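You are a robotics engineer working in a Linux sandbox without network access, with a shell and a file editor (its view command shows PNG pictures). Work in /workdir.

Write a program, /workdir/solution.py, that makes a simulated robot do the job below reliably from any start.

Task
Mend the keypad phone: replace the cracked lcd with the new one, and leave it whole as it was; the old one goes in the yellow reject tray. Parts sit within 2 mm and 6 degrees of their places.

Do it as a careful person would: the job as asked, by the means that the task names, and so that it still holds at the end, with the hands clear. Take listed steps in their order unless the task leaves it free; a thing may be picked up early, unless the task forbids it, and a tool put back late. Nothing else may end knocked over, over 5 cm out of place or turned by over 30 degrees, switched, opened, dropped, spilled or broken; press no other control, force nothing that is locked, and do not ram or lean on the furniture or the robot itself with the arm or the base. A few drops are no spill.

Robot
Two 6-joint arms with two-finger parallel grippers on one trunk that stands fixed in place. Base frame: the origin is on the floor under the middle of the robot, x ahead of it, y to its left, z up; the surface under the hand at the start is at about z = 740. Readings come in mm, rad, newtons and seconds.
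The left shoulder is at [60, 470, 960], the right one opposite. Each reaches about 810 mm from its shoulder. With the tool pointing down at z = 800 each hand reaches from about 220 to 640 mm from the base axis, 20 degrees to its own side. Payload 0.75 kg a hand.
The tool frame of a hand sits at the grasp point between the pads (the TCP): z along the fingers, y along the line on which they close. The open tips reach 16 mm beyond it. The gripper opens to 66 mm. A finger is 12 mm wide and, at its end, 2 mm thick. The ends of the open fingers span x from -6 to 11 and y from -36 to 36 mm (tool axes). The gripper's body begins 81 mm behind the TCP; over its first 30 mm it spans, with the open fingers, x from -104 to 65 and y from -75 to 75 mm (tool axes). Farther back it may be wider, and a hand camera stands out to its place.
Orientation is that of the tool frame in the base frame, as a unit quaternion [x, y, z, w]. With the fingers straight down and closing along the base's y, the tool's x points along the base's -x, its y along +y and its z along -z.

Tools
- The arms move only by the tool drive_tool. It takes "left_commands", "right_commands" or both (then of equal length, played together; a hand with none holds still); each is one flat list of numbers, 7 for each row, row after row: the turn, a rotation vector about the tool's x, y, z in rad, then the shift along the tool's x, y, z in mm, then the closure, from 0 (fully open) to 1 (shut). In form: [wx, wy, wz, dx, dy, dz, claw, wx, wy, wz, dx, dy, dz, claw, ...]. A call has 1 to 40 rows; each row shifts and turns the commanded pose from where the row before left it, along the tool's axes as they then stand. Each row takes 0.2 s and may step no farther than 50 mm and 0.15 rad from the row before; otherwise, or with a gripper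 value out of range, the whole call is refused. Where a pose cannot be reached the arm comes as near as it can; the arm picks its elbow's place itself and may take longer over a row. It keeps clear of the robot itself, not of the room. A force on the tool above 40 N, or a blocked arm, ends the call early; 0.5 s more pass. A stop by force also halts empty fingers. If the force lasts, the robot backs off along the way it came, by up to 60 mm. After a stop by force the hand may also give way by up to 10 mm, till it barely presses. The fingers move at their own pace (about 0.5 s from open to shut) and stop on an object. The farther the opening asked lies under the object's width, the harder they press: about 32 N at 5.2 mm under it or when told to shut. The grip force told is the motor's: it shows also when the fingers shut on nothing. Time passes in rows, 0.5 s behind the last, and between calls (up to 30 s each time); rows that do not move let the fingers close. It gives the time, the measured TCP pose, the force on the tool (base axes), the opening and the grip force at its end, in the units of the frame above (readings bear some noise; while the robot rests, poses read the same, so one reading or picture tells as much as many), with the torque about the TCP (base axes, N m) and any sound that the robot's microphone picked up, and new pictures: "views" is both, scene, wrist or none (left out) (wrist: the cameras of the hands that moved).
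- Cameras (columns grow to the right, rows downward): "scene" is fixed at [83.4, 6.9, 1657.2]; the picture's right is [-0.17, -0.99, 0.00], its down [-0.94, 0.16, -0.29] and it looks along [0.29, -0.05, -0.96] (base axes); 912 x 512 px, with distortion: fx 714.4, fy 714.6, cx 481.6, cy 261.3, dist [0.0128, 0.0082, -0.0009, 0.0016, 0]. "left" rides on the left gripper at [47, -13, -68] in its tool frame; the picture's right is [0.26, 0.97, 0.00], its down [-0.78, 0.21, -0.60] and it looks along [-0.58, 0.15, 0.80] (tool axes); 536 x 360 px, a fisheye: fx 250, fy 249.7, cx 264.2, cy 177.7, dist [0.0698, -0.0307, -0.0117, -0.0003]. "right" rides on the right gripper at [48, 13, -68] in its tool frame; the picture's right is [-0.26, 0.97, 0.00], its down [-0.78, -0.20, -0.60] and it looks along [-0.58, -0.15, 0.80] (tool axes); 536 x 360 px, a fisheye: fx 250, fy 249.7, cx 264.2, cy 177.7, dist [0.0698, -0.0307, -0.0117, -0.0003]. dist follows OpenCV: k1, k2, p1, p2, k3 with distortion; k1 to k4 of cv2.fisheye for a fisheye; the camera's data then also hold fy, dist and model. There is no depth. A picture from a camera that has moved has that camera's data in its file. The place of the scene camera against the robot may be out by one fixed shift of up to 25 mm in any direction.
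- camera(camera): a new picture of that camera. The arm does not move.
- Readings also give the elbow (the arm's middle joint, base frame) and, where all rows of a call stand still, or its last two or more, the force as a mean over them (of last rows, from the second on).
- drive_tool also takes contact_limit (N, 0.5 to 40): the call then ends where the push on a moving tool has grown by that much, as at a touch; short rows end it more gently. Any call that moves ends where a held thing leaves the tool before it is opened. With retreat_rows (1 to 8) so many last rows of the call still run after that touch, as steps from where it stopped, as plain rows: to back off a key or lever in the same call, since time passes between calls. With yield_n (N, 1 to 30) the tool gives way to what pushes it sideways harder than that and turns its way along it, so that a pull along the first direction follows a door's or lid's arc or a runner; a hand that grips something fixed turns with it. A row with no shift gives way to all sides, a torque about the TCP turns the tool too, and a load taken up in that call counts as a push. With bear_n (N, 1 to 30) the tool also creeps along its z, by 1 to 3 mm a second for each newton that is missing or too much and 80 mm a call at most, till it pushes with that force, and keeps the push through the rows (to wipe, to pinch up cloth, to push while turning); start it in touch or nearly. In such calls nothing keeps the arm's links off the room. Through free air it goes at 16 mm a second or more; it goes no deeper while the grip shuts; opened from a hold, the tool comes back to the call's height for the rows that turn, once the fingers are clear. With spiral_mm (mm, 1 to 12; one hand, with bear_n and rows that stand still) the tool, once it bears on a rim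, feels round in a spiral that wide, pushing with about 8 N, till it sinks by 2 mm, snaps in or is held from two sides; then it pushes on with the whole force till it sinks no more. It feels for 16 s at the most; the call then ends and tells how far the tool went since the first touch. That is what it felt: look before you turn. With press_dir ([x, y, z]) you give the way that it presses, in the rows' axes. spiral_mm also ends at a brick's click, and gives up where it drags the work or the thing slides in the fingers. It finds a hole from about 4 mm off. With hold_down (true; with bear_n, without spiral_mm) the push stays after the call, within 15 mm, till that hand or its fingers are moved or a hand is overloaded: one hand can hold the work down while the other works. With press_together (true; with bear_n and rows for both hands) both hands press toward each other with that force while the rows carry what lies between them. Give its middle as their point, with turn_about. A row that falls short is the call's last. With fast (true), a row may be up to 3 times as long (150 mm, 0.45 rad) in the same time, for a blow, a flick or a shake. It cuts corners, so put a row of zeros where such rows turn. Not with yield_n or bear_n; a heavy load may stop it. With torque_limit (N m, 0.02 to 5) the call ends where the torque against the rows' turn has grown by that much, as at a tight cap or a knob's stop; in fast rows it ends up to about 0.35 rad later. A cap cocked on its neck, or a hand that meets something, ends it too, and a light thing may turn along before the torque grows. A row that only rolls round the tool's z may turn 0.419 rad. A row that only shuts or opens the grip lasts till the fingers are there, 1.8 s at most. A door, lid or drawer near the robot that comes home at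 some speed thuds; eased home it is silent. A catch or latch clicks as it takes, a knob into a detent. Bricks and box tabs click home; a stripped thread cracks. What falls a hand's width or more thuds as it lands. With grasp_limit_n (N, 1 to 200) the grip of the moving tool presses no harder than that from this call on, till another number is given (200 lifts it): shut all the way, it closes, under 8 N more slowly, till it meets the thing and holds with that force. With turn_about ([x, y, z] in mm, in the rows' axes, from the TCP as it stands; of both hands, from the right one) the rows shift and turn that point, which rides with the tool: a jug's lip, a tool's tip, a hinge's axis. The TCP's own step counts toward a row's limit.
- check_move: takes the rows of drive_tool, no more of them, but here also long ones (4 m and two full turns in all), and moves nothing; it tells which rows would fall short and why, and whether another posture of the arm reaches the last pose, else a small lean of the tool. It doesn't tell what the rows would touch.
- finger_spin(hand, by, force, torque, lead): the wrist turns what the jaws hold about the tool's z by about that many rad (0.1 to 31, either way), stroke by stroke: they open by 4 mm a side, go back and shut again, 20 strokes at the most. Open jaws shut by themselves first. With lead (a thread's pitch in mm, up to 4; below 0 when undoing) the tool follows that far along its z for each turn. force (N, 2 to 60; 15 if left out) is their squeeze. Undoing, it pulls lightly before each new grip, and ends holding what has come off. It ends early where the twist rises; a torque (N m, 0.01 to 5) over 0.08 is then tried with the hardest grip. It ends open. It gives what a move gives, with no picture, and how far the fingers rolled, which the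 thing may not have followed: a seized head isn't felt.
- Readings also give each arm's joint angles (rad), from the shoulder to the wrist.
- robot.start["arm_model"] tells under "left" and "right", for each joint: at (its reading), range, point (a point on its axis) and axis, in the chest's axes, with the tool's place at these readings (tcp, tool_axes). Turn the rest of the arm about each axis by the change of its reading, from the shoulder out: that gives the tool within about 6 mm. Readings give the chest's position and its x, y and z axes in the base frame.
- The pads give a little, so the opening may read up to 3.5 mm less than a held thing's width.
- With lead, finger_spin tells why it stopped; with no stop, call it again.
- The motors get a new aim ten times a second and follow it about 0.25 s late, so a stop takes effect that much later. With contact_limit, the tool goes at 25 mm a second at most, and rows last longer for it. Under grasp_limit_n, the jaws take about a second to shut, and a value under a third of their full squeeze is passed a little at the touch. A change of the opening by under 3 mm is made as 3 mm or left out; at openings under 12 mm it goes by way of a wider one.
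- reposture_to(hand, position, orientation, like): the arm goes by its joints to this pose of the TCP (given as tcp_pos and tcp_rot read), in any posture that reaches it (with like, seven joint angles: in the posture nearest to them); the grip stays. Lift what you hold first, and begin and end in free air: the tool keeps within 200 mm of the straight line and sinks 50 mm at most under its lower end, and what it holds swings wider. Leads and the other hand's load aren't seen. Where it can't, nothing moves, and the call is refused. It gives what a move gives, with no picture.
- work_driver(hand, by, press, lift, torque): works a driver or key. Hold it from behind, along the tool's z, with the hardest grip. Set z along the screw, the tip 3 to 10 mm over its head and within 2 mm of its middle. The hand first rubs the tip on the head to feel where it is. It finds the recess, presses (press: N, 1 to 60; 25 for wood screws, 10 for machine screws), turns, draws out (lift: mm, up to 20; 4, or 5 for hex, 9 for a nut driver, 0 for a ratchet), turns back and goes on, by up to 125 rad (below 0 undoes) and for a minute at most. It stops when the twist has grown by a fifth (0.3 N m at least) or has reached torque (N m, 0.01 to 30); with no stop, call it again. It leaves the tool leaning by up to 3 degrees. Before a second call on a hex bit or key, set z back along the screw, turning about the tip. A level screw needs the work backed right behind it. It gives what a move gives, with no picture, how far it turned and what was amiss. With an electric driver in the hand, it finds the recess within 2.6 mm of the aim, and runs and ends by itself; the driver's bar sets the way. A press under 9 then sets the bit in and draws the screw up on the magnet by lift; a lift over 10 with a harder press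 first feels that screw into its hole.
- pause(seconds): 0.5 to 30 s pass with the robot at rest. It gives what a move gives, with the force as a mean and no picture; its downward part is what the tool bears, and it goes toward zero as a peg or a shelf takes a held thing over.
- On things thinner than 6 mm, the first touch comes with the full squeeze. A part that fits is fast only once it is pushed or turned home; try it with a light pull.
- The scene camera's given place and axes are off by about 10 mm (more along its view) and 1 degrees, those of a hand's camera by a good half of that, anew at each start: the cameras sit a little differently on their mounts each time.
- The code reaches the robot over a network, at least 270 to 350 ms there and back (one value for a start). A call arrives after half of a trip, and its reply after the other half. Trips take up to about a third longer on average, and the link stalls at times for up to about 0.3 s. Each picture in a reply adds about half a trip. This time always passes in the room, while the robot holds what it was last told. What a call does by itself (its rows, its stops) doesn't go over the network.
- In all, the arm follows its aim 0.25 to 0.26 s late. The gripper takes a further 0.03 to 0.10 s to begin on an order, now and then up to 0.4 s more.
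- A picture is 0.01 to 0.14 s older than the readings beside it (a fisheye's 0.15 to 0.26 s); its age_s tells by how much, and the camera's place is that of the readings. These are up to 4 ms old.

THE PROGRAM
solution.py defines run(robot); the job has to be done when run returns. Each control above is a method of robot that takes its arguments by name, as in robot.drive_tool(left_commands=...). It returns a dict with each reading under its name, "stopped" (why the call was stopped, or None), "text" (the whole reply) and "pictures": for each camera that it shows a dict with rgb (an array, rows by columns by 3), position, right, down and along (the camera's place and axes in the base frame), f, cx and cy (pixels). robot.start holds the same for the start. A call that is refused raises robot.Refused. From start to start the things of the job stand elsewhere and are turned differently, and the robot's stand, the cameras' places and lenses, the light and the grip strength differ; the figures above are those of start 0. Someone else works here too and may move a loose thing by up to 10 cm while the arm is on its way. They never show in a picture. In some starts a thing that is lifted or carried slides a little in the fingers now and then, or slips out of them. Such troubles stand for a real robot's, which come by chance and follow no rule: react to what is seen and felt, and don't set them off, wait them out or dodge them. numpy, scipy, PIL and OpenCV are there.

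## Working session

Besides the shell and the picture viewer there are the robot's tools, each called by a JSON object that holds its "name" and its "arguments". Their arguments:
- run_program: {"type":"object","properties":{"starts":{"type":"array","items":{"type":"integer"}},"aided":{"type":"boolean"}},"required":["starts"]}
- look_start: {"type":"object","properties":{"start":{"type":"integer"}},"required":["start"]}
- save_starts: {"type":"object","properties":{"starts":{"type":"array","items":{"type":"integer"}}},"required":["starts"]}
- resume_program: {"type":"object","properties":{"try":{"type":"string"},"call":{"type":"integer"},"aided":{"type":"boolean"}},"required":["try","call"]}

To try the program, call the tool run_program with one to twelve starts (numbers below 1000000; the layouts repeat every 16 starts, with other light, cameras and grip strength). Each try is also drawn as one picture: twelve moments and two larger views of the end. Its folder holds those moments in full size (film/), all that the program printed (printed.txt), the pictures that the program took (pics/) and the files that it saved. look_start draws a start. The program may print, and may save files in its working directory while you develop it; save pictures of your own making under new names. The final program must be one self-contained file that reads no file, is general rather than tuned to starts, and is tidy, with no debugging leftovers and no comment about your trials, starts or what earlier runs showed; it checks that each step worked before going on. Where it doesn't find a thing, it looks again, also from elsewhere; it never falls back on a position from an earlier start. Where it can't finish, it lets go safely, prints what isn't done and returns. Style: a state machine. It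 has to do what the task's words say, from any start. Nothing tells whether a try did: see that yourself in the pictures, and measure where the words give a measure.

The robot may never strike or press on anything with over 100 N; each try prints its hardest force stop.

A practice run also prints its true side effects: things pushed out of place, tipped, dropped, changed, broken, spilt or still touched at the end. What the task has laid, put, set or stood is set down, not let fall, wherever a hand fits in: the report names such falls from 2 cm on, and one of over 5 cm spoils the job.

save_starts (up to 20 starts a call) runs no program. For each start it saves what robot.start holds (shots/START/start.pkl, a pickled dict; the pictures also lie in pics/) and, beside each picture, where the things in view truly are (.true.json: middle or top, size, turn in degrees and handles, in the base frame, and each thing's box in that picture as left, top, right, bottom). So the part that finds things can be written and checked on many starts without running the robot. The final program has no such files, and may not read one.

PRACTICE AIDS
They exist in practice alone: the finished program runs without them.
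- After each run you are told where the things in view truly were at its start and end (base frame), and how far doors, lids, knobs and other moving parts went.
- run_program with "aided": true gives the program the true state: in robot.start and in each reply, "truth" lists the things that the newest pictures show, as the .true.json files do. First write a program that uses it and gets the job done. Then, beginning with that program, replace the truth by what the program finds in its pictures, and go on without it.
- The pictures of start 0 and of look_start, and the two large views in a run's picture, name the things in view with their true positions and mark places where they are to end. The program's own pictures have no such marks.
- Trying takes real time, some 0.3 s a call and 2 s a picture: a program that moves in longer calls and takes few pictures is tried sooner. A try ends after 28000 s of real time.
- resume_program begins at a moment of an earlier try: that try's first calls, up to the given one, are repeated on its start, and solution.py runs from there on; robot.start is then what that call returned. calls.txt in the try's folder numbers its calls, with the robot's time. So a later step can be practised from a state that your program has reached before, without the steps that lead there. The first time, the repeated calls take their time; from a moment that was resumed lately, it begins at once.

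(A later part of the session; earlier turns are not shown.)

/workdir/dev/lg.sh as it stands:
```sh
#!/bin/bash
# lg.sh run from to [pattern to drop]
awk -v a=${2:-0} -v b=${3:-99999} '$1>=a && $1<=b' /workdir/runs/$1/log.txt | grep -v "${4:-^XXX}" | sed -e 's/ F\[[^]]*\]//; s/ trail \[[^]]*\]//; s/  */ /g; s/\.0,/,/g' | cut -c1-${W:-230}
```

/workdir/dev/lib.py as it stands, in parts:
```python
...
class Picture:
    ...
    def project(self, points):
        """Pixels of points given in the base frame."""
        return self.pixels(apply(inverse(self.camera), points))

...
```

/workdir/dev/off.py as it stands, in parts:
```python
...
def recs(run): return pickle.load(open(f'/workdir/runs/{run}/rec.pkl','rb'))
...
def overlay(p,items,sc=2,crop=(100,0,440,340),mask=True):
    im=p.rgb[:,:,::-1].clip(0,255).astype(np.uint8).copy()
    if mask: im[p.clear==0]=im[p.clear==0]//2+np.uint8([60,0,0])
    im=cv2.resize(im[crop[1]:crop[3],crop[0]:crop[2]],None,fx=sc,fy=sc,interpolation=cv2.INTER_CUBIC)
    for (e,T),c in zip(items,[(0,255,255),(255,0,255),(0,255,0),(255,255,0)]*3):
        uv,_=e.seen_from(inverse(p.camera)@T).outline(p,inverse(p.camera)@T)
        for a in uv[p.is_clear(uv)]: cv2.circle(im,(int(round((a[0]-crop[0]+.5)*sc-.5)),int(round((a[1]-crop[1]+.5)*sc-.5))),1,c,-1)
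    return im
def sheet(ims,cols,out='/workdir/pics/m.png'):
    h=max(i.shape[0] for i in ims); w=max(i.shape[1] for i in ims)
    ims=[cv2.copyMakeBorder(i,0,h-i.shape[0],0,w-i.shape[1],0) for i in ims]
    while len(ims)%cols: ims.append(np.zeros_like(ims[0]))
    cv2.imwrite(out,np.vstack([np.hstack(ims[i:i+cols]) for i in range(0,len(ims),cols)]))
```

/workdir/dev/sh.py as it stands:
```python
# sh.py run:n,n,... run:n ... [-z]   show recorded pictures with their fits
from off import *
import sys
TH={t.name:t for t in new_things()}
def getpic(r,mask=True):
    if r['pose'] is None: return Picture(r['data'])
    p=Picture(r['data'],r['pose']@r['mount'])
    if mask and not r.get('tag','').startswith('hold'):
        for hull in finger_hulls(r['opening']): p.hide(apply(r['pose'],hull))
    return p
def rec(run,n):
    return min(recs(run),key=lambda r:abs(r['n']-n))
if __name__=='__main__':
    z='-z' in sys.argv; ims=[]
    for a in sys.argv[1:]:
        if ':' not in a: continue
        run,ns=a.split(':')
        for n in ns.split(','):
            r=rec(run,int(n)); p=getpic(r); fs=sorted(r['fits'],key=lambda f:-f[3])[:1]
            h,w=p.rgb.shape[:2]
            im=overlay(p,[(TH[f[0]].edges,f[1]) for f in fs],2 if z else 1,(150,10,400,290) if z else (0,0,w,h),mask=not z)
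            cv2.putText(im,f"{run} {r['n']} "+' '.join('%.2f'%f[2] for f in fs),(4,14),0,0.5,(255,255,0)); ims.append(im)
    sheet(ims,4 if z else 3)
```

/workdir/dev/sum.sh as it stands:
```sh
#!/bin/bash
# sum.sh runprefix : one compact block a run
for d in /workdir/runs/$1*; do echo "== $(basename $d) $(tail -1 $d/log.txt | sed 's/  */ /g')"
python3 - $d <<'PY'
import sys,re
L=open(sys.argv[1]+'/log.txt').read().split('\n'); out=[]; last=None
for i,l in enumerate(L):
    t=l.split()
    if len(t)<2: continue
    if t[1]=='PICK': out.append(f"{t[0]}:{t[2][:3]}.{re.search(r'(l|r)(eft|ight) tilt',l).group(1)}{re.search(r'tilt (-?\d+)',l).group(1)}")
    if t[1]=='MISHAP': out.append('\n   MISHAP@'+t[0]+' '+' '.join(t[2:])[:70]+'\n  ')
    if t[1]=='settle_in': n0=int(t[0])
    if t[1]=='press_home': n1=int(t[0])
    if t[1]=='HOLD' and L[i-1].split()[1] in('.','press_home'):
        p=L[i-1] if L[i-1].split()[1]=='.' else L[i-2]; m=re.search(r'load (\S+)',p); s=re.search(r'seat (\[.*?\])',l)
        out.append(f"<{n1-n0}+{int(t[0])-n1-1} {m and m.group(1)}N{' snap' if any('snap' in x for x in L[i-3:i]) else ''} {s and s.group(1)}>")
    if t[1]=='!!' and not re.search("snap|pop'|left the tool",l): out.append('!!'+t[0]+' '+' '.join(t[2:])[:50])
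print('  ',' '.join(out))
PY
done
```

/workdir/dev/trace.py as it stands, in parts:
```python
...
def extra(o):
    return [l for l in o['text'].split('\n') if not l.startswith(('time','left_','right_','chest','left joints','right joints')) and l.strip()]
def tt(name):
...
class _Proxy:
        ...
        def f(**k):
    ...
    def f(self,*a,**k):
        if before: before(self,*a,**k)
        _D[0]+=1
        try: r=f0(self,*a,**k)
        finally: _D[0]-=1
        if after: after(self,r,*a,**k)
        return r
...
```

```bash
cd /workdir; sed -i "s/'chest','left joints'/'chest','stops so far','left joints'/" dev/trace.py; sed -i "s/snap|pop'|left the tool/snap|pop'|left the tool|stops so far/" dev/sum.sh; echo S8; dev/lg.sh 032_start8 62 104 'fly|lift|land' | head -12; echo S9;  dev/lg.sh 032_start9 95 133 'fly|lift|land'; echo S4; dev/lg.sh 032_start4 92 182 'fly|lift|land|  \. '; cd dev; python3 sh.py 032_start8:72,78 032_start9:122,126 032_start1:128,275 
```

```text
S8
 65 touch True l [289.6 31.6 758.6] op 49.0 part [289.4 35.1 747.5] yaw -86.4 rp [-0.2 2.3] load 5.1
 68 lift l [289.7 32.4 776.3] op 61.0 by [0.4 0.1 18.8][-0.4 -0.1 0.4]
 69 SIGHT fascia 0.96/266 off 0.9 [289.5 35.9 747.6] yaw -86.3 rp [0.2 1.6] tips [-1.0 -0.0 13.1] TRUE [288, 33, 743.0] y-90.0 t0 [740, 747.0]
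 69 ===== mat_off t 134.1 wall 107 cpu 16
 70 fly l [380.2 8.4 875.1] op 61.0 goal [379.3 4.2 881.1] floor 834 strain [575.0 -30.7]
 72 land l [381.4 5.6 859.5] op 65.9 miss [-2.1 -1.4 1.6][0.0 0.0 -0.4]
 73 SIGHT key mat 0.58/114x 0.59/116x 0.29/56x 0.38/75x off inf [379.0 7.8 775.1] yaw -86.5 rp [-0.3 1.7] tips [-3.3 1.8 68.0] TRUE [376, 4, 772.0] y-90.0 t0 [768, 775.0]
 74 fly l [375.8 32.1 905.0] op 65.9 goal [377.4 34.2 921.1] floor 834 strain [564.4 -32.3]
 75 land l [375.1 33.0 892.4] op 65.9 miss [2.3 1.2 8.7][-0.9 -0.8 0.0]
 76 SIGHT key mat 0.26/51x 0.20/39x off inf [379.0 7.8 775.1] yaw -86.5 rp [-0.3 1.7] tips [-32.3 -3.2 100.5] TRUE [376, 4, 772.0] y-90.0 t0 [768, 775.0]
 77 fly l [426.7 -6.1 935.3] op 65.9 goal [425.1 -8.0 931.1] floor 834 strain [579.9 -33.3]
 78 land l [426.9 -7.2 919.1] op 65.9 miss [-1.8 -0.8 -8.0][0.9 0.6 0.2]
S9
 96 land l [376.7 103.8 797.9] op 47.8 miss [0.7 -0.0 0.6][0.1 -0.4 0.3]
 97 SIGHT cracked LCD 0.92/143 off 1.2 [377.0 107.4 770.7] yaw -92.3 rp [0.9 1.6] tips [-0.8 0.1 11.0] TRUE [376, 100, 770.0] y-90.0 t0 [767, 772.0]
 98 land l [377.8 105.3 793.3] op 47.8 miss [-1.1 -1.9 0.1][-0.1 0.2 -0.3]
 102 sink True l [375.4 104.4 783.8] op 47.8 miss [1.3 -1.0 0.6][-0.4 -0.1 -0.0] load 0.1
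 103 SIGHT cracked LCD 0.92/143 off 0.4 [376.6 107.3 771.0] yaw -92.3 rp [0.5 1.6] tips [-1.1 -0.9 -3.2] TRUE [376, 100, 770.0] y-90.0 t0 [767, 772.0]
 104 lift l [372.8 106.2 794.0] op 47.8 by [-2.6 1.8 10.3][0.3 0.5 -0.2]
 105 land l [372.7 104.4 791.7] op 47.8 miss [3.6 -1.1 2.0][-0.4 -0.4 0.2]
 106 land l [374.7 102.1 794.5] op 47.8 miss [1.6 1.2 -0.8][0.4 0.1 0.2]
 110 sink True l [376.0 103.6 784.2] op 47.8 miss [0.3 -0.3 0.5][-0.1 -0.1 0.2] load 0.4
 111 SIGHT cracked LCD 0.93/145 off 0.2 [376.8 107.3 770.9] yaw -92.2 rp [0.7 1.6] tips [-0.0 -0.3 -2.5] TRUE [376, 100, 770.0] y-90.0 t0 [767, 772.0]
 112 lift l [376.5 103.7 801.0] op 47.8 by [0.3 0.3 16.7][0.2 -0.0 -0.1]
 112 ===== reject_lcd t 197.6 wall 140 cpu 16
 113 fly l [232.3 428.0 1026.4] op 47.8 goal [230.0 430.0 1030.0] floor 844 strain [321.5 13.5]
 114 fly r [341.2 -116.5 864.1] op 66.0 goal [342.5 -114.4 867.6] floor 834 strain [465.7 58.1]
 115 land r [342.5 -114.9 847.4] op 66.0 miss [0.0 0.5 0.2][0.2 -0.3 0.1]
 116 SIGHT tray 1.00/91 1.00/91 off 0.7 [343.2 -117.2 761.8] yaw 109.8 rp [-0.7 0.9] tips [-2.4 -0.7 69.4] TRUE [342, -118, 751.0] y-74.0 t0 [740, 762.0]
 117 fly r [227.9 -428.9 1027.3] op 66.0 goal [230.0 -430.0 1030.0] floor 844 strain [319.0 -13.1]
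 118 fly l [377.1 135.3 870.0] op 47.8 goal [377.8 133.3 874.7] floor 834 strain [429.1 -52.0]
 120 land l [381.0 132.2 854.7] op 65.8 miss [-3.2 1.1 -0.0][0.0 0.2 -0.4]
 121 SIGHT cracked LCD 0.70/109 0.72/112 off 56.6 [374.8 118.4 778.9] yaw 87.3 rp [-0.3 4.0] tips [7.9 -5.7 59.9] seat [-11.3 -2.3 7.7] yaw 179.6 rp [0.4 5.6] TRUE [376, 100, 770.0] y-90.0 t0 [767, 772.0]
 122 fly l [371.4 92.5 877.9] op 65.8 goal [373.6 92.4 882.6] floor 834 strain [553.9 142.2]
 123 land l [373.2 90.6 861.4] op 65.8 miss [0.4 1.8 1.2][-0.0 -0.2 0.4]
 124 SIGHT cracked LCD 0.31/48x 0.49/77x 0.53/82x off inf [374.8 118.4 778.9] yaw 87.3 rp [-0.3 4.0] tips [-30.1 0.1 64.0] seat [-11.3 -2.3 7.7] yaw 179.6 rp [0.4 5.6] TRUE [376, 100, 770.0] y-90.0 t0 [767, 772.0]
 125 fly l [371.5 54.8 907.0] op 65.8 goal [371.6 50.6 910.0] floor 834 strain [577.7 144.2]
 126 land l [373.5 52.0 891.4] op 65.8 miss [-1.9 -1.4 -1.4][-0.1 0.3 -0.3]
 127 SIGHT cracked LCD 0.33/52x 0.29/39x 0.55/86x off inf [374.8 118.4 778.9] yaw 87.3 rp [-0.3 4.0] tips [-71.3 -2.7 91.0] seat [-11.3 -2.3 7.7] yaw 179.6 rp [0.4 5.6] TRUE [376, 100, 770.0] y-90.0 t0 [767, 772.0]
 128 fly l [329.6 92.0 921.7] op 65.8 goal [328.5 91.6 934.8] floor 834 strain [544.3 146.5]
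 129 land l [328.6 92.9 909.6] op 65.8 miss [-0.1 -1.3 5.2][-0.6 -0.4 -0.1]
 130 SIGHT cracked LCD 0.38/51x 0.62/84 off inf [374.8 118.4 778.9] yaw 87.3 rp [-0.3 4.0] tips [-33.3 44.6 112.5] seat [-11.3 -2.3 7.7] yaw 179.6 rp [0.4 5.6] TRUE [376, 100, 770.0] y-90.0 t0 [767, 772.0]
 131 fly l [417.0 88.3 934.8] op 65.8 goal [418.4 87.3 934.8] floor 834 strain [578.8 138.1]
 132 land l [418.9 86.9 920.7] op 65.8 miss [-0.5 0.4 -5.9][0.6 0.2 0.2]
 133 SIGHT cracked LCD 0.28/38x 0.29/39x 0.57/72x off inf [374.8 118.4 778.9] yaw 87.3 rp [-0.3 4.0] tips [-36.7 -46.8 122.6] seat [-11.3 -2.3 7.7] yaw 179.6 rp [0.4 5.6] TRUE [376, 100, 770.0] y-90.0 t0 [767, 772.0]
 133 MISHAP the cracked LCD is not where it was 
 133 ===== recover t 253.8 wall 181 cpu 23
 133 ===== reject_lcd t 253.8 wall 181 cpu 23
S4
 92 lift r [337.8 -259.2 779.6] op 45.8 by [1.2 0.9 18.5][0.4 -0.4 0.1]
 93 SIGHT key mat 0.94/185 off 1.4 [334.6 -261.0 747.3] yaw -90.0 rp [-1.9 3.1] tips [-0.4 2.0 16.4] TRUE [335, -259, 744.0] y-88.0 t0 [740, 747.0]
 93 ===== note_seat t 181.5 wall 125 cpu 16
 94 fly r [229.2 -429.0 1023.8] op 45.8 goal [230.0 -430.0 1030.0] floor 844 strain [316.8 -13.1]
 95 fly l [423.9 24.6 873.4] op 65.9 goal [422.4 19.2 881.1] floor 834 strain [555.3 -41.7]
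 96 land l [424.8 20.1 858.5] op 65.9 miss [-2.4 -0.9 2.6][0.0 0.3 -0.2]
 97 SIGHT cracked LCD 0.71/111 0.76/119 off 17.2 [424.9 20.6 782.0] yaw -94.6 rp [-0.5 -0.1] tips [0.3 -0.7 59.8] TRUE [426, 0, 770.0] y-90.0 t0 [767, 772.0]
 99 land l [421.3 19.2 812.0] op 48.0 miss [3.7 1.3 0.4][-0.0 -0.3 0.1]
 100 SIGHT cracked LCD 0.67/105 off 3.9 [423.6 18.1 778.4] yaw -95.3 rp [-0.9 -0.6] tips [-0.9 -2.9 16.8] TRUE [426, 0, 770.0] y-90.0 t0 [767, 772.0]
 101 land l [425.2 17.3 805.0] op 48.0 miss [-1.4 0.8 -2.4][0.1 0.1 0.1]
 104 sink True l [423.2 19.6 794.0] op 48.0 miss [0.6 -1.5 -0.4][-0.2 -0.1 0.1] load 0.4
 105 SIGHT cracked LCD 0.63/99 off 1.5 [423.2 17.7 777.0] yaw -95.6 rp [-0.9 -0.8] tips [-1.9 -0.4 0.5] TRUE [426, 0, 770.0] y-90.0 t0 [767, 772.0]
 106 sink True l [423.1 19.8 792.5] op 48.0 miss [0.3 -2.1 -0.3][-0.6 -0.1 -0.2] load 0.4
 107 SIGHT cracked LCD 0.68/106 off 0.2 [423.3 17.6 776.9] yaw -95.8 rp [-1.1 -1.0] tips [-2.3 -0.7 -0.9] TRUE [426, 0, 770.0] y-90.0 t0 [767, 772.0]
 108 lift l [421.6 22.1 806.9] op 48.0 by [-1.5 2.3 14.5][0.2 0.4 -0.3]
 108 ===== reject_lcd t 212.3 wall 138 cpu 17
 109 fly l [231.1 430.7 1025.8] op 48.0 goal [230.0 430.0 1030.0] floor 844 strain [320.1 12.1]
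 110 fly r [417.6 -211.1 864.1] op 45.8 goal [419.6 -210.0 868.1] floor 834 strain [454.3 84.2]
 112 land r [419.0 -209.9 847.4] op 65.9 miss [0.6 -0.1 0.7][-0.1 0.2 -0.1]
 113 SIGHT tray 1.00/93 1.00/93 off 0.8 [421.0 -213.7 761.5] yaw 120.1 rp [1.0 -2.8] tips [4.0 1.1 69.5] TRUE [425, -213, 751.0] y-59.0 t0 [740, 762.0]
 114 fly r [422.1 -4.3 872.2] op 65.9 goal [421.2 -2.5 881.9] floor 834 strain [557.0 35.3]
 115 land r [423.0 -3.4 858.7] op 65.9 miss [-1.8 0.9 3.2][0.5 -0.0 -0.0]
 116 SIGHT cracked LCD 0.93/125 0.91/123 off 14.8 [424.6 4.6 774.5] yaw -90.3 rp [-4.4 0.5] tips [6.7 -6.8 67.3] seat [12.7 2.7 -2.6] yaw 5.5 rp [-3.2 1.4] TRUE [426, 0, 770.0] y-90.0 t0 [767, 772.0]
 116 PICK cracked LCD right tilt -16 strain [565.0 42.2]
 118 land r [421.2 1.7 799.9] op 47.7 miss [4.7 1.8 5.3][0.2 -0.5 0.1]
 119 SIGHT cracked LCD 0.93/113 off 3.8 [428.1 3.5 776.0] yaw -90.5 rp [-3.2 1.3] tips [0.5 -8.6 7.1] seat [13.5 6.3 -1.0] yaw 5.3 rp [-2.0 2.2] TRUE [426, 0, 770.0] y-90.0 t0 [767, 772.0]
 120 land r [428.9 2.8 800.1] op 47.7 miss [0.1 -0.6 0.4][0.1 -0.0 -0.1]
 126 sink True r [429.1 1.1 791.7] op 47.7 miss [-0.1 1.1 -0.2][-0.3 0.3 -0.1] load 2.2
 127 SIGHT cracked LCD 0.88/137 off 0.6 [428.7 3.0 776.2] yaw -90.5 rp [-2.9 1.5] tips [0.6 -0.5 -1.0] TRUE [426, 0, 770.0] y-90.0 t0 [767, 772.0]
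 128 open 0.0 r [429.4 1.0 791.0] op 34.6 31.6
 129 !! ['heard: pop']
 129 lift r [430.4 2.0 806.4] op 34.6 by [1.0 1.0 15.4][0.2 0.1 0.3]
 130 HOLD cracked LCD 0.73/114 [-0.9 0.1 1.2] yaw -0.3 rp [0.6 0.2] seat [12.8 7.7 15.2] yaw 5.4 rp [-1.2 2.9] TRUE [428, 1, 786.0] y-90.0 t0 [783, 789.0]
 131 fly r [425.8 -212.7 823.1] op 34.6 goal [425.6 -211.3 764.1] floor 826 strain [402.0 -3.6]
 132 SIGHT tray 1.00/62 off 6.4 [426.7 -216.5 762.1] yaw 119.5 rp [1.0 -3.6] tips [7.6 -0.7 44.4] TRUE [425, -213, 751.0] y-59.0 t0 [740, 762.0]
 132 LOWER cracked LCD [426.6 -209.8 748.9] yaw -149.9 rp [-2.8 -1.0]
 133 land r [427.8 -212.1 786.1] op 34.6 miss [-2.2 0.8 -8.0][-0.7 0.4 -0.0]
 138 sink True r [424.8 -211.1 769.4] op 34.6 miss [0.8 -0.2 -0.3][-0.2 -0.1 0.1] load -0.8
 144 touch True r [426.1 -209.8 764.9] op 34.6 part [427.1 -208.3 749.7] yaw -149.9 rp [-2.9 -0.5] load 6.3
 147 lift r [427.5 -208.2 782.7] op 46.7 by [0.1 0.8 17.3][0.1 0.3 0.2]
 148 SIGHT cracked LCD 0.83/129 off 2.0 [427.4 -206.4 749.4] yaw -149.7 rp [-2.1 -0.9] tips [0.1 -0.2 17.4] TRUE [420, -204, 746.0] y-148.0 t0 [744, 749.0]
 148 ===== fit_lcd t 286.7 wall 176 cpu 20
 149 fly r [231.5 -426.2 1026.9] op 46.7 goal [230.0 -430.0 1030.0] floor 844 strain [321.9 -14.5]
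 150 fly l [342.7 149.3 862.3] op 48.0 goal [345.4 144.5 864.4] floor 834 strain [400.4 -15.2]
 152 land l [345.2 146.5 845.7] op 65.9 miss [0.2 -2.0 -1.3][0.2 -0.1 0.3]
 153 SIGHT new LCD 0.94/147 0.96/149 off 5.2 [347.3 130.3 755.2] yaw -63.0 rp [1.2 3.3] tips [-20.0 7.0 72.7] TRUE [352, 119, 754.0] y-58.0 t0 [752, 757.0]
 153 PICK new LCD left tilt -12 strain [415.9 -13.6]
 155 land l [347.1 130.3 783.8] op 48.0 miss [0.4 -1.3 1.8][0.0 0.1 -0.1]
 156 SIGHT new LCD 0.94/146 off 4.0 [347.8 126.4 756.5] yaw -63.1 rp [1.4 2.5] tips [-5.4 1.7 10.5] TRUE [352, 119, 754.0] y-58.0 t0 [752, 757.0]
 157 land l [348.5 126.0 781.2] op 48.0 miss [-0.6 -0.5 -0.5][-0.2 -0.1 -0.2]
 161 sink True l [347.8 125.5 772.3] op 48.0 miss [0.1 0.0 -0.6][-0.2 -0.1 0.1] load 0.4
 162 SIGHT new LCD 0.88/138 off 0.8 [347.8 125.7 756.8] yaw -63.2 rp [1.4 2.3] tips [-0.7 0.3 -1.0] TRUE [352, 119, 754.0] y-58.0 t0 [752, 757.0]
 163 open 0.0 l [348.3 125.1 772.0] op 34.9 31.9
 164 lift l [348.7 124.8 789.5] op 34.9 by [0.4 -0.3 17.5][0.1 0.1 0.3]
 165 HOLD new LCD 0.83/130 [0.4 0.1 1.1] yaw 0.1 rp [0.1 -0.4] TRUE [352, 118, 772.0] y-58.0 t0 [770, 775.0]
 166 fly l [421.9 19.4 818.3] op 34.9 goal [423.5 18.0 792.2] floor 825 strain [555.3 -47.8]
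 167 land l [422.7 16.5 801.3] op 34.9 miss [0.8 1.5 4.9][-0.3 -0.1 0.3]
 168 HOLD new LCD 0.76/118 [0.4 0.1 1.2] yaw 0.0 rp [-0.0 -0.4] seat [1.5 -0.9 8.9] yaw -0.4 rp [-0.3 0.3] TRUE [423, 8, 785.0] y-92.0 t4 [780, 789.0]
 169 land l [423.1 18.7 801.9] op 34.9 miss [0.4 -0.7 2.2][0.1 -0.0 -0.1]
 173 sink True l [422.4 19.3 794.1] op 34.9 miss [1.1 -1.3 1.0][-0.1 -0.2 -0.1] load 0.1
 173 settle_in
 174 . [0.4 0.6 1.2] yaw -0.0 rp [-0.1 0.0] load 0.3 F [-6.7 9.1 1.1] op 34.9
 175 . [0.5 0.7 1.2] yaw 0.1 rp [0.0 0.0] load 0.9 F [-6.2 7.6 1.7] op 34.9
 176 . [0.6 0.7 1.2] yaw 0.1 rp [0.0 0.0] load 0.6 F [-4.6 4.3 1.4] op 34.9
 177 . [0.9 0.9 1.0] yaw 0.1 rp [0.1 -0.1] load 0.4 F [0.3 -0.3 1.2] op 34.9
 178 . [0.9 0.9 0.2] yaw 0.1 rp [0.1 -0.1] load 0.7 F [1.5 -2.5 1.5] op 34.9
 179 . [-0.7 -0.2 -2.8] yaw -0.0 rp [-0.0 -0.1] load 4.3 F [2.9 -2.8 5.1] op 34.9
 179 press_home
 180 . [-0.7 -0.2 -2.9] yaw -0.2 rp [0.1 0.0] load 5.6 F [2.8 -3.5 6.4] op 34.9
 181 . [-0.5 -0.2 -3.0] yaw -0.2 rp [0.1 -0.1] load 6.7 F [1.8 -2.4 7.5] op 34.9
 182 HOLD new LCD 0.85/133 [0.3 0.1 1.3] yaw 0.1 rp [0.0 0.4] seat [-0.5 -0.1 -2.9] yaw -0.1 rp [0.1 0.7] TRUE [424, 9, 773.0] y-91.0 t4 [768, 777.0]
```

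View /workdir/pics/m.png

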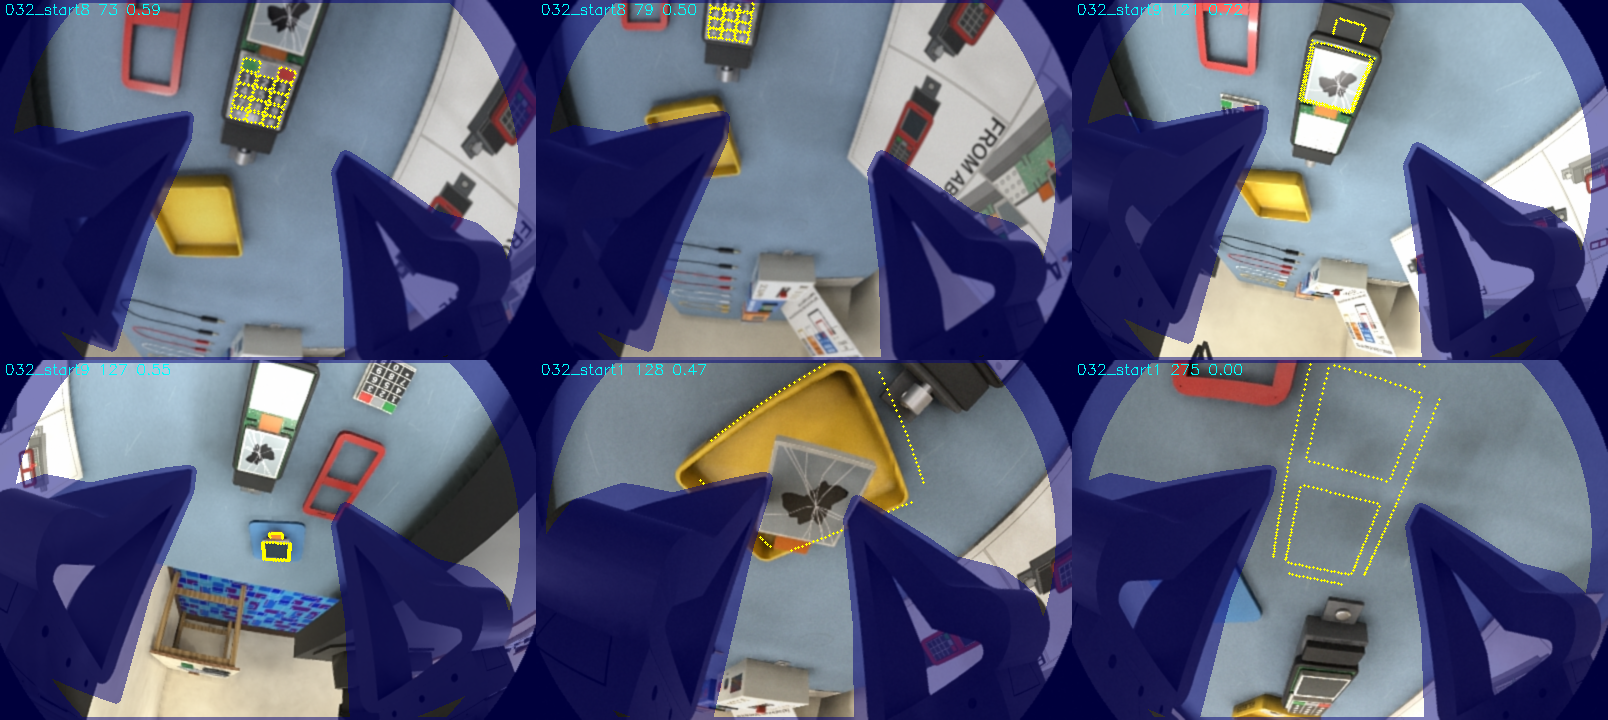

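```bash
cd /workdir/dev; cat > z1.py <<'EOF'
from sh import *
ims=[]
for run,n in (('032_start4',97),('032_start4',100),('032_start4',107),('032_start9',121),('032_start9',111),('032_start4',127)):
    r=rec(run,n); p=getpic(r); fs=sorted(r['fits'],key=lambda f:-f[3])[:1]
    c=p.project(fs[0][1][:3,3]); d=np.linalg.norm(fs[0][1][:3,3]-p.camera[:3,3]); h=int(250*42/d); x0,y0=max(0,int(c[0])-h),max(0,int(c[1])-h)
    ims.append(overlay(p,[(TH[f[0]].edges,f[1]) for f in fs],500/(2*h),(x0,y0,x0+2*h,y0+2*h),mask=False))
sheet(ims,3)
EOF
python3 z1.py
```

```text
(no output)
```

View /workdir/pics/m.png

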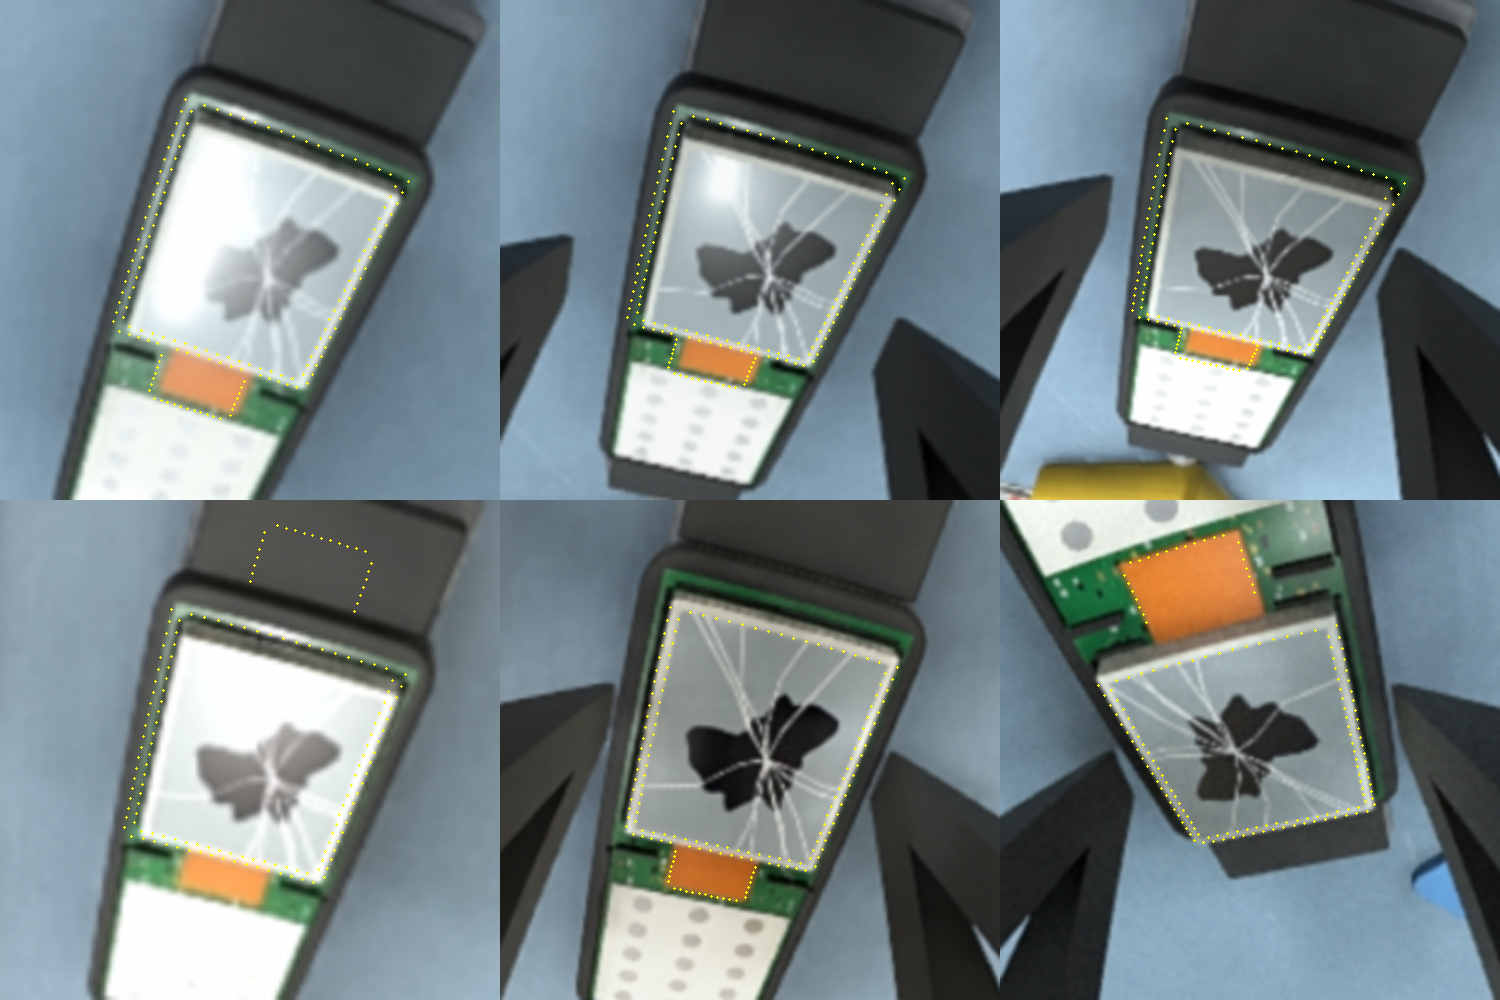

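```bash
cd /workdir/dev; cat > z1.py <<'EOF'
from sh import *
def zoom(r,name,T,size=42,px=400,dots=True):
    p=getpic(r); c=p.project(T[:3,3]); d=np.linalg.norm(T[:3,3]-p.camera[:3,3]); h=max(12,int(p.focal[0]*size/d)); H,W=p.rgb.shape[:2]
    x0,y0=int(np.clip(c[0]-h,0,max(0,W-2*h))),int(np.clip(c[1]-h,0,max(0,H-2*h)))
    return overlay(p,[(TH[name].edges,T)] if dots else [],px/(2*h),(x0,y0,x0+2*h,y0+2*h),mask=False)
if __name__=='__main__':
  ims=[]
  for run in ('032_start8','032_start1','032_start2','032_start4','032_start5','032_start6','032_start7','032_start9'):
    R=[r for r in recs(run) if r['tag']=='key mat' and r['fits']]
    r=R[0]; f=max(r['fits'],key=lambda f:f[3]); im=zoom(r,f[0],f[1],36,400,False); cv2.putText(im,f"{run} {r['n']} {f[2]:.2f}",(4,14),0,0.5,(255,255,0)); ims.append(im)
  sheet(ims,4)
EOF
python3 z1.py
```

```text
(no output)
```

View /workdir/pics/m.png

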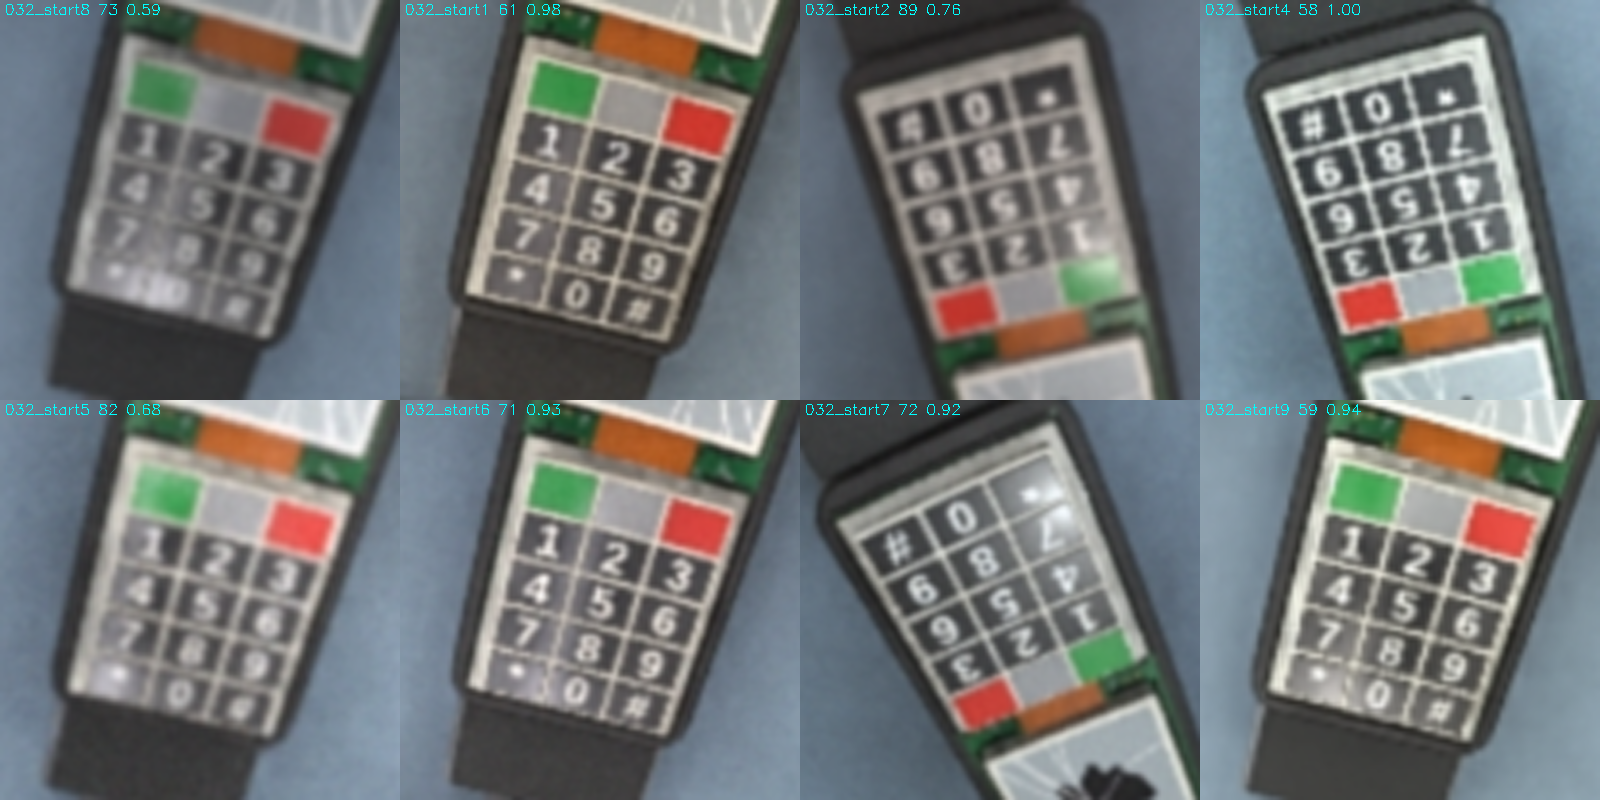

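```bash
cd /workdir; grep -h -B2 -A0 "left the tool" runs/032_start[25]/log.txt | sed -e 's/  */ /g' | cut -c1-170; echo; dev/lg.sh 032_start2 164 209 'fly|lift|land|stops so' | cut -c1-200; echo;  dev/lg.sh 032_start5 518 541 'fly|lift|stops so'; cd dev;  python3 sh.py 032_start2:204,207 032_start5:218,266,529,532
```

```text
 48 lift r [370.7 -13.3 798.9] F[0.6 3.1 -3.8] op 48.6 by [-1.6 -2.2 13.0][-0.8 0.7 0.1]
 49 HOLD fascia 0.96/260 [-1.1 0.0 3.6] yaw -0.3 rp [-0.1 0.4] seat [1.1 -1.0 13.3] yaw 0.0 rp [-0.7 -0.9] TRUE [375.0, -22.0, 784.0] y-90.0 t1 [780.0, 788.0]
 50 !! stopped in row 9 (right hand): the held thing left the tool; the commanded pose is now the measured one ['stopped in row 9 (right hand): the held thing left the to
--
 162 lift r [371.9 16.1 804.1] F[0.1 0.6 -4.5] op 35.0 by [-0.6 -0.4 18.5][-0.2 0.2 0.1]
 163 HOLD cracked LCD 0.81/127 [-0.0 -0.0 2.8] yaw -0.4 rp [0.6 0.1] seat [-3.1 -7.7 19.1] yaw 0.9 rp [-0.9 0.1] TRUE [376.0, 0.0, 788.0] y-90.0 t0 [786.0, 791.0]
 164 !! stopped in row 7 (right hand): the held thing left the tool; the commanded pose is now the measured one ['stopped in row 7 (right hand): the held thing left the t
--
 211 lift r [331.3 -0.9 771.1] F[0.9 2.3 -4.4] op 34.8 by [0.2 0.6 13.1][-0.4 0.2 0.0]
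 212 HOLD cracked LCD 0.86/134 [0.6 0.1 1.9] yaw -0.1 rp [0.2 0.3] TRUE [334.0, -15.0, 757.0] y-90.0 t0 [755.0, 760.0]
 213 !! stopped in row 5 (right hand): the held thing left the tool; the commanded pose is now the measured one ['stopped in row 5 (right hand): the held thing left the t
--
 278 lift r [319.4 -11.4 776.0] F[3.4 6.9 -5.0] op 34.8 by [-0.3 0.2 18.8][0.0 0.0 0.0]
 279 HOLD cracked LCD 0.81/127 [0.3 0.1 2.5] yaw 0.3 rp [0.0 0.6] TRUE [323.0, -25.0, 762.0] y-83.0 t0 [759.0, 764.0]
 280 !! stopped in row 10 (right hand): the held thing left the tool; the commanded pose is now the measured one ['stopped in row 10 (right hand): the held thing left the
--
 516 lift l [301.0 237.2 778.7] F[0.5 -0.5 -4.9] op 48.8 by [1.6 -1.1 21.0][-0.4 -0.6 0.2]
 517 HOLD fascia 0.99/280 [0.2 0.1 4.7] yaw 0.1 rp [-0.2 0.1] TRUE [300.0, 235.0, 765.0] y-90.0 t1 [761.0, 769.0]
 518 !! stopped in row 14 (left hand): the held thing left the tool; the commanded pose is now the measured one ['stopped in row 14 (left hand): the held thing left the t

 164 !! stopped in row 7 (right hand): the held thing left the tool; the commanded pose is now the measured one ['stopped in row 7 (right hand): the held thing left the tool; the commanded pose is now
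 164 MISHAP the cracked LCD slipped out of the fingers 
 164 ===== recover t 320.1 wall 203 cpu 27
 165 ===== reject_lcd t 321.2 wall 203 cpu 27
 166 fly r [319.6 -267.8 870.8] op 0.0 goal [319.2 -270.0 866.7] floor 834 strain [349.5 50.6]
 168 land r [321.0 -267.2 856.9] op 66.1 miss [-1.8 -2.8 -10.2][-1.0 0.2 0.1]
 169 SIGHT tray 1.00/96 1.00/96 off 0.5 [318.9 -273.1 760.6] yaw 88.6 rp [-1.0 -2.8] tips [6.3 -2.9 79.6] TRUE [320, -284, 751.0] y-88.0 t0 [740, 762.0]
 170 fly r [321.6 -93.5 846.1] op 66.1 goal [325.7 -89.9 851.5] floor 834 strain [468.4 16.5]
 171 land r [324.0 -90.3 830.7] op 66.1 miss [1.7 0.4 0.8][0.2 0.1 -0.3]
 172 SIGHT cracked LCD 0.12/18x 0.27/36x off inf [324.5 -93.3 745.5] yaw -108.5 rp [-1.3 2.0] tips [-1.3 -2.8 68.8] TRUE [330, -60, 742.0] y-98.0 t0 [740, 745.0]
 173 fly r [316.7 -116.5 881.4] op 66.1 goal [316.1 -118.4 891.5] floor 834 strain [457.3 17.0]
 174 land r [317.5 -117.5 871.7] op 66.1 miss [-1.4 -0.9 -0.2][0.1 0.1 0.3]
 175 SIGHT cracked LCD 0.12/18x 0.32/43x off inf [324.5 -93.3 745.5] yaw -108.5 rp [-1.3 2.0] tips [25.1 -1.5 110.9] TRUE [330, -60, 742.0] y-98.0 t0 [740, 745.0]
 176 fly r [287.0 -66.1 895.6] op 66.1 goal [287.7 -61.4 901.5] floor 834 strain [485.8 11.4]
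 177 land r [288.9 -62.8 881.5] op 66.1 miss [-1.2 1.4 0.0][0.1 -0.3 -0.3]
 178 SIGHT cracked LCD 0.16/21x 0.21/29x off inf [324.5 -93.3 745.5] yaw -108.5 rp [-1.3 2.0] tips [-18.1 -46.2 118.2] TRUE [330, -60, 742.0] y-98.0 t0 [740, 745.0]
 179 fly r [369.2 -92.9 894.3] op 66.1 goal [373.1 -90.0 901.5] floor 834 strain [507.9 20.4]
 180 land r [371.3 -90.2 879.8] op 66.1 miss [1.8 0.2 1.7][-0.1 0.1 0.5]
 181 SIGHT cracked LCD 0.13/17x 0.39/52x off inf [324.5 -93.3 745.5] yaw -108.5 rp [-1.3 2.0] tips [-18.3 40.7 118.3] TRUE [330, -60, 742.0] y-98.0 t0 [740, 745.0]
 181 MISHAP the cracked LCD is not where it was 
 181 ===== recover t 353.1 wall 224 cpu 32
 181 ===== reject_lcd t 353.1 wall 224 cpu 32
 182 fly r [317.7 -268.2 861.9] op 66.1 goal [319.0 -269.5 866.6] floor 834 strain [346.1 50.8]
 183 land r [319.0 -267.9 848.6] op 66.1 miss [0.0 -1.6 -2.0][-0.2 0.1 -0.3]
 184 SIGHT tray 1.00/97 1.00/97 off 0.5 [319.0 -273.6 760.5] yaw 88.7 rp [-1.1 -2.8] tips [5.6 -1.1 71.7] TRUE [320, -284, 751.0] y-88.0 t0 [740, 762.0]
 185 fly r [227.6 -431.5 1025.8] op 66.1 goal [230.0 -430.0 1030.0] floor 844 strain [318.5 -12.6]
 189 fly l [330.9 129.8 962.8] op 16.0 goal [330.0 130.0 960.0] floor 844 strain [438.8 59.5]
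 191 fly l [235.6 424.0 1035.9] op 16.0 goal [230.0 430.0 1030.0] floor 844 strain [330.2 13.5]
 192 fly r [327.1 -135.4 952.9] op 16.3 goal [330.0 -130.0 960.0] floor 844 strain [433.1 -59.6]
 194 fly r [228.0 -428.9 1028.0] op 16.3 goal [230.0 -430.0 1030.0] floor 844 strain [319.8 -13.8]
 195 fly l [290.9 128.1 965.6] op 16.0 goal [290.0 130.0 960.0] floor 844 strain [468.6 54.0]
 196 survey 0.32/43x 0.31/42x 0.79/107 0.36/48x 0.56/25x 0.61/82 0.76/61 0.32/35x 0.47/64x 0.43/58x cracked LCD[314.5 -22.1 772.5] yaw -98.4 rp [0.0 -0.0]
 197 fly l [236.3 424.6 1039.8] op 16.0 goal [230.0 430.0 1030.0] floor 844 strain [332.9 13.3]
 198 fly r [312.7 -21.9 871.0] op 16.3 goal [315.0 -18.6 878.5] floor 834 strain [530.0 20.7]
 200 land r [313.8 -20.0 856.5] op 66.1 miss [1.2 1.4 2.0][0.3 -0.2 0.2]
 201 SIGHT cracked LCD 0.21/33x 0.70/95 0.57/77x off 30.6 [324.8 -40.7 743.0] yaw -100.9 rp [-3.4 -0.0] tips [-14.3 -20.4 96.2] TRUE [330, -60, 742.0] y-98.0 t0 [740, 745.0]
 202 fly r [326.2 -39.8 836.5] op 66.1 goal [325.5 -37.2 849.0] floor 834 strain [516.0 21.0]
 203 land r [327.6 -37.3 827.9] op 66.1 miss [-2.1 0.1 1.1][-0.1 0.1 -0.1]
 204 SIGHT cracked LCD 0.69/108 off 2.8 [326.0 -41.6 744.8] yaw -101.0 rp [-1.0 0.6] tips [-1.3 -0.5 66.7] TRUE [330, -60, 742.0] y-98.0 t0 [740, 745.0]
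 204 PICK cracked LCD right tilt 0 strain [507.1 21.2]
 206 land r [326.1 -37.0 784.6] op 47.1 miss [0.9 -1.2 -10.8][0.0 0.3 0.4]
 207 SIGHT cracked LCD 0.87/136 off 2.5 [326.9 -44.0 743.8] yaw -101.1 rp [-1.2 2.1] tips [-4.3 -2.9 24.5] TRUE [330, -60, 742.0] y-98.0 t0 [740, 745.0]
 208 !! stopped in row 4 (right hand): the force on the tool passed its limit at 55 N (the readings are from after the stop); the commanded pose is now the measured one ['stops so far: 1, the hardest 
 208 MISHAP the right arm was stopped on its way 
 208 ===== recover t 422.9 wall 264 cpu 40
 209 !! ['stops so far: 1, the hardest at 55 N']

 518 !! stopped in row 14 (left hand): the held thing left the tool; the commanded pose is now the measured one ['stopped in row 14 (left hand): the held thing left the tool; the commanded pose is now the measured one']
 518 MISHAP the fascia slipped out of the fingers 
 518 ===== recover t 978.5 wall 568 cpu 74
 519 ===== fit_fascia t 979.6 wall 568 cpu 74
 520 fly l [429.0 86.7 839.3] op 0.0 goal [427.4 81.5 853.0] floor 834 strain [542.2 -48.5]
 522 land l [432.7 84.7 835.4] op 66.0 miss [-5.3 -3.2 -2.4][0.5 0.5 -0.3]
 523 SIGHT fascia 0.22/63x 0.46/117x off inf [427.7 85.1 747.0] yaw -94.7 rp [-2.0 0.3] tips [-4.1 2.4 72.2] seat [0.3 1.2 -26.8] yaw 0.5 rp [-0.0 0.1] TRUE [396, 78, 761.0] y-87.0 t48 [740, 781.0]
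 524 fly l [427.4 110.0 881.6] op 66.0 goal [429.9 111.4 893.0] floor 834 strain [533.1 -50.0]
 525 land l [429.0 110.1 873.5] op 66.0 miss [0.9 1.3 -0.5][-0.3 -0.3 -0.3]
 526 SIGHT fascia 0.23/65x 0.82/221 off 49.1 [388.4 87.5 763.4] yaw -92.4 rp [45.9 0.5] tips [-28.9 94.9 36.7] TRUE [396, 78, 761.0] y-87.0 t48 [740, 781.0]
 527 fly l [386.8 85.8 856.2] op 66.0 goal [388.3 83.9 869.4] floor 834 strain [518.1 -43.3]
 528 land l [388.9 83.8 851.8] op 66.0 miss [-0.6 0.1 -2.4][0.2 0.3 0.5]
 529 SIGHT fascia 0.99/278 0.58/163x off 4.2 [392.3 84.4 762.5] yaw -92.6 rp [45.4 1.1] tips [-4.3 49.6 53.6] TRUE [396, 78, 761.0] y-87.0 t48 [740, 781.0]
 529 PICK fascia left tilt 0 strain [426.6 -28.5]
 531 land l [382.0 82.6 786.0] op 60.0 miss [-1.3 -1.5 0.6][0.3 -0.0 -0.7]
 532 SIGHT fascia 0.98/270 off 14.3 [402.1 90.0 763.5] yaw -89.1 rp [47.5 5.4] tips [2.6 2.5 14.2] TRUE [396, 78, 761.0] y-87.0 t48 [740, 781.0]
 532 MISHAP the fascia has moved 
 532 ===== recover t 1005.0 wall 585 cpu 78
 533 lift l [382.4 81.4 810.4] op 60.0 by [0.5 -1.4 24.6][0.1 0.0 -0.3]
 533 ===== fit_fascia t 1007.7 wall 586 cpu 78
 534 fly l [399.3 88.4 865.6] op 60.0 goal [402.2 86.4 869.5] floor 834 strain [524.1 -40.8]
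 536 land l [402.2 85.0 849.7] op 66.0 miss [-0.0 1.4 -0.2][-0.2 -0.2 0.2]
 537 SIGHT fascia 0.89/251 0.88/248 off 14.9 [391.8 85.4 763.1] yaw -92.6 rp [45.2 1.1] tips [-5.6 56.2 42.4] TRUE [396, 78, 761.0] y-87.0 t48 [740, 781.0]
 537 PICK fascia left tilt 0 strain [425.9 -28.6]
 539 land l [379.9 83.3 788.1] op 60.0 miss [0.4 -1.2 -0.8][-0.3 -0.2 -0.2]
 540 SIGHT fascia 0.99/274 off 14.8 [402.2 90.1 763.6] yaw -89.1 rp [47.3 5.4] tips [1.8 2.4 17.0] TRUE [396, 78, 761.0] y-87.0 t48 [740, 781.0]
 540 MISHAP the fascia has moved 
 540 ===== recover t 1022.8 wall 593 cpu 79
 541 lift l [380.2 81.7 812.4] op 60.0 by [0.4 -1.8 24.6][-0.4 -0.4 -0.4]
 541 ===== fit_fascia t 1025.4 wall 594 cpu 80
```

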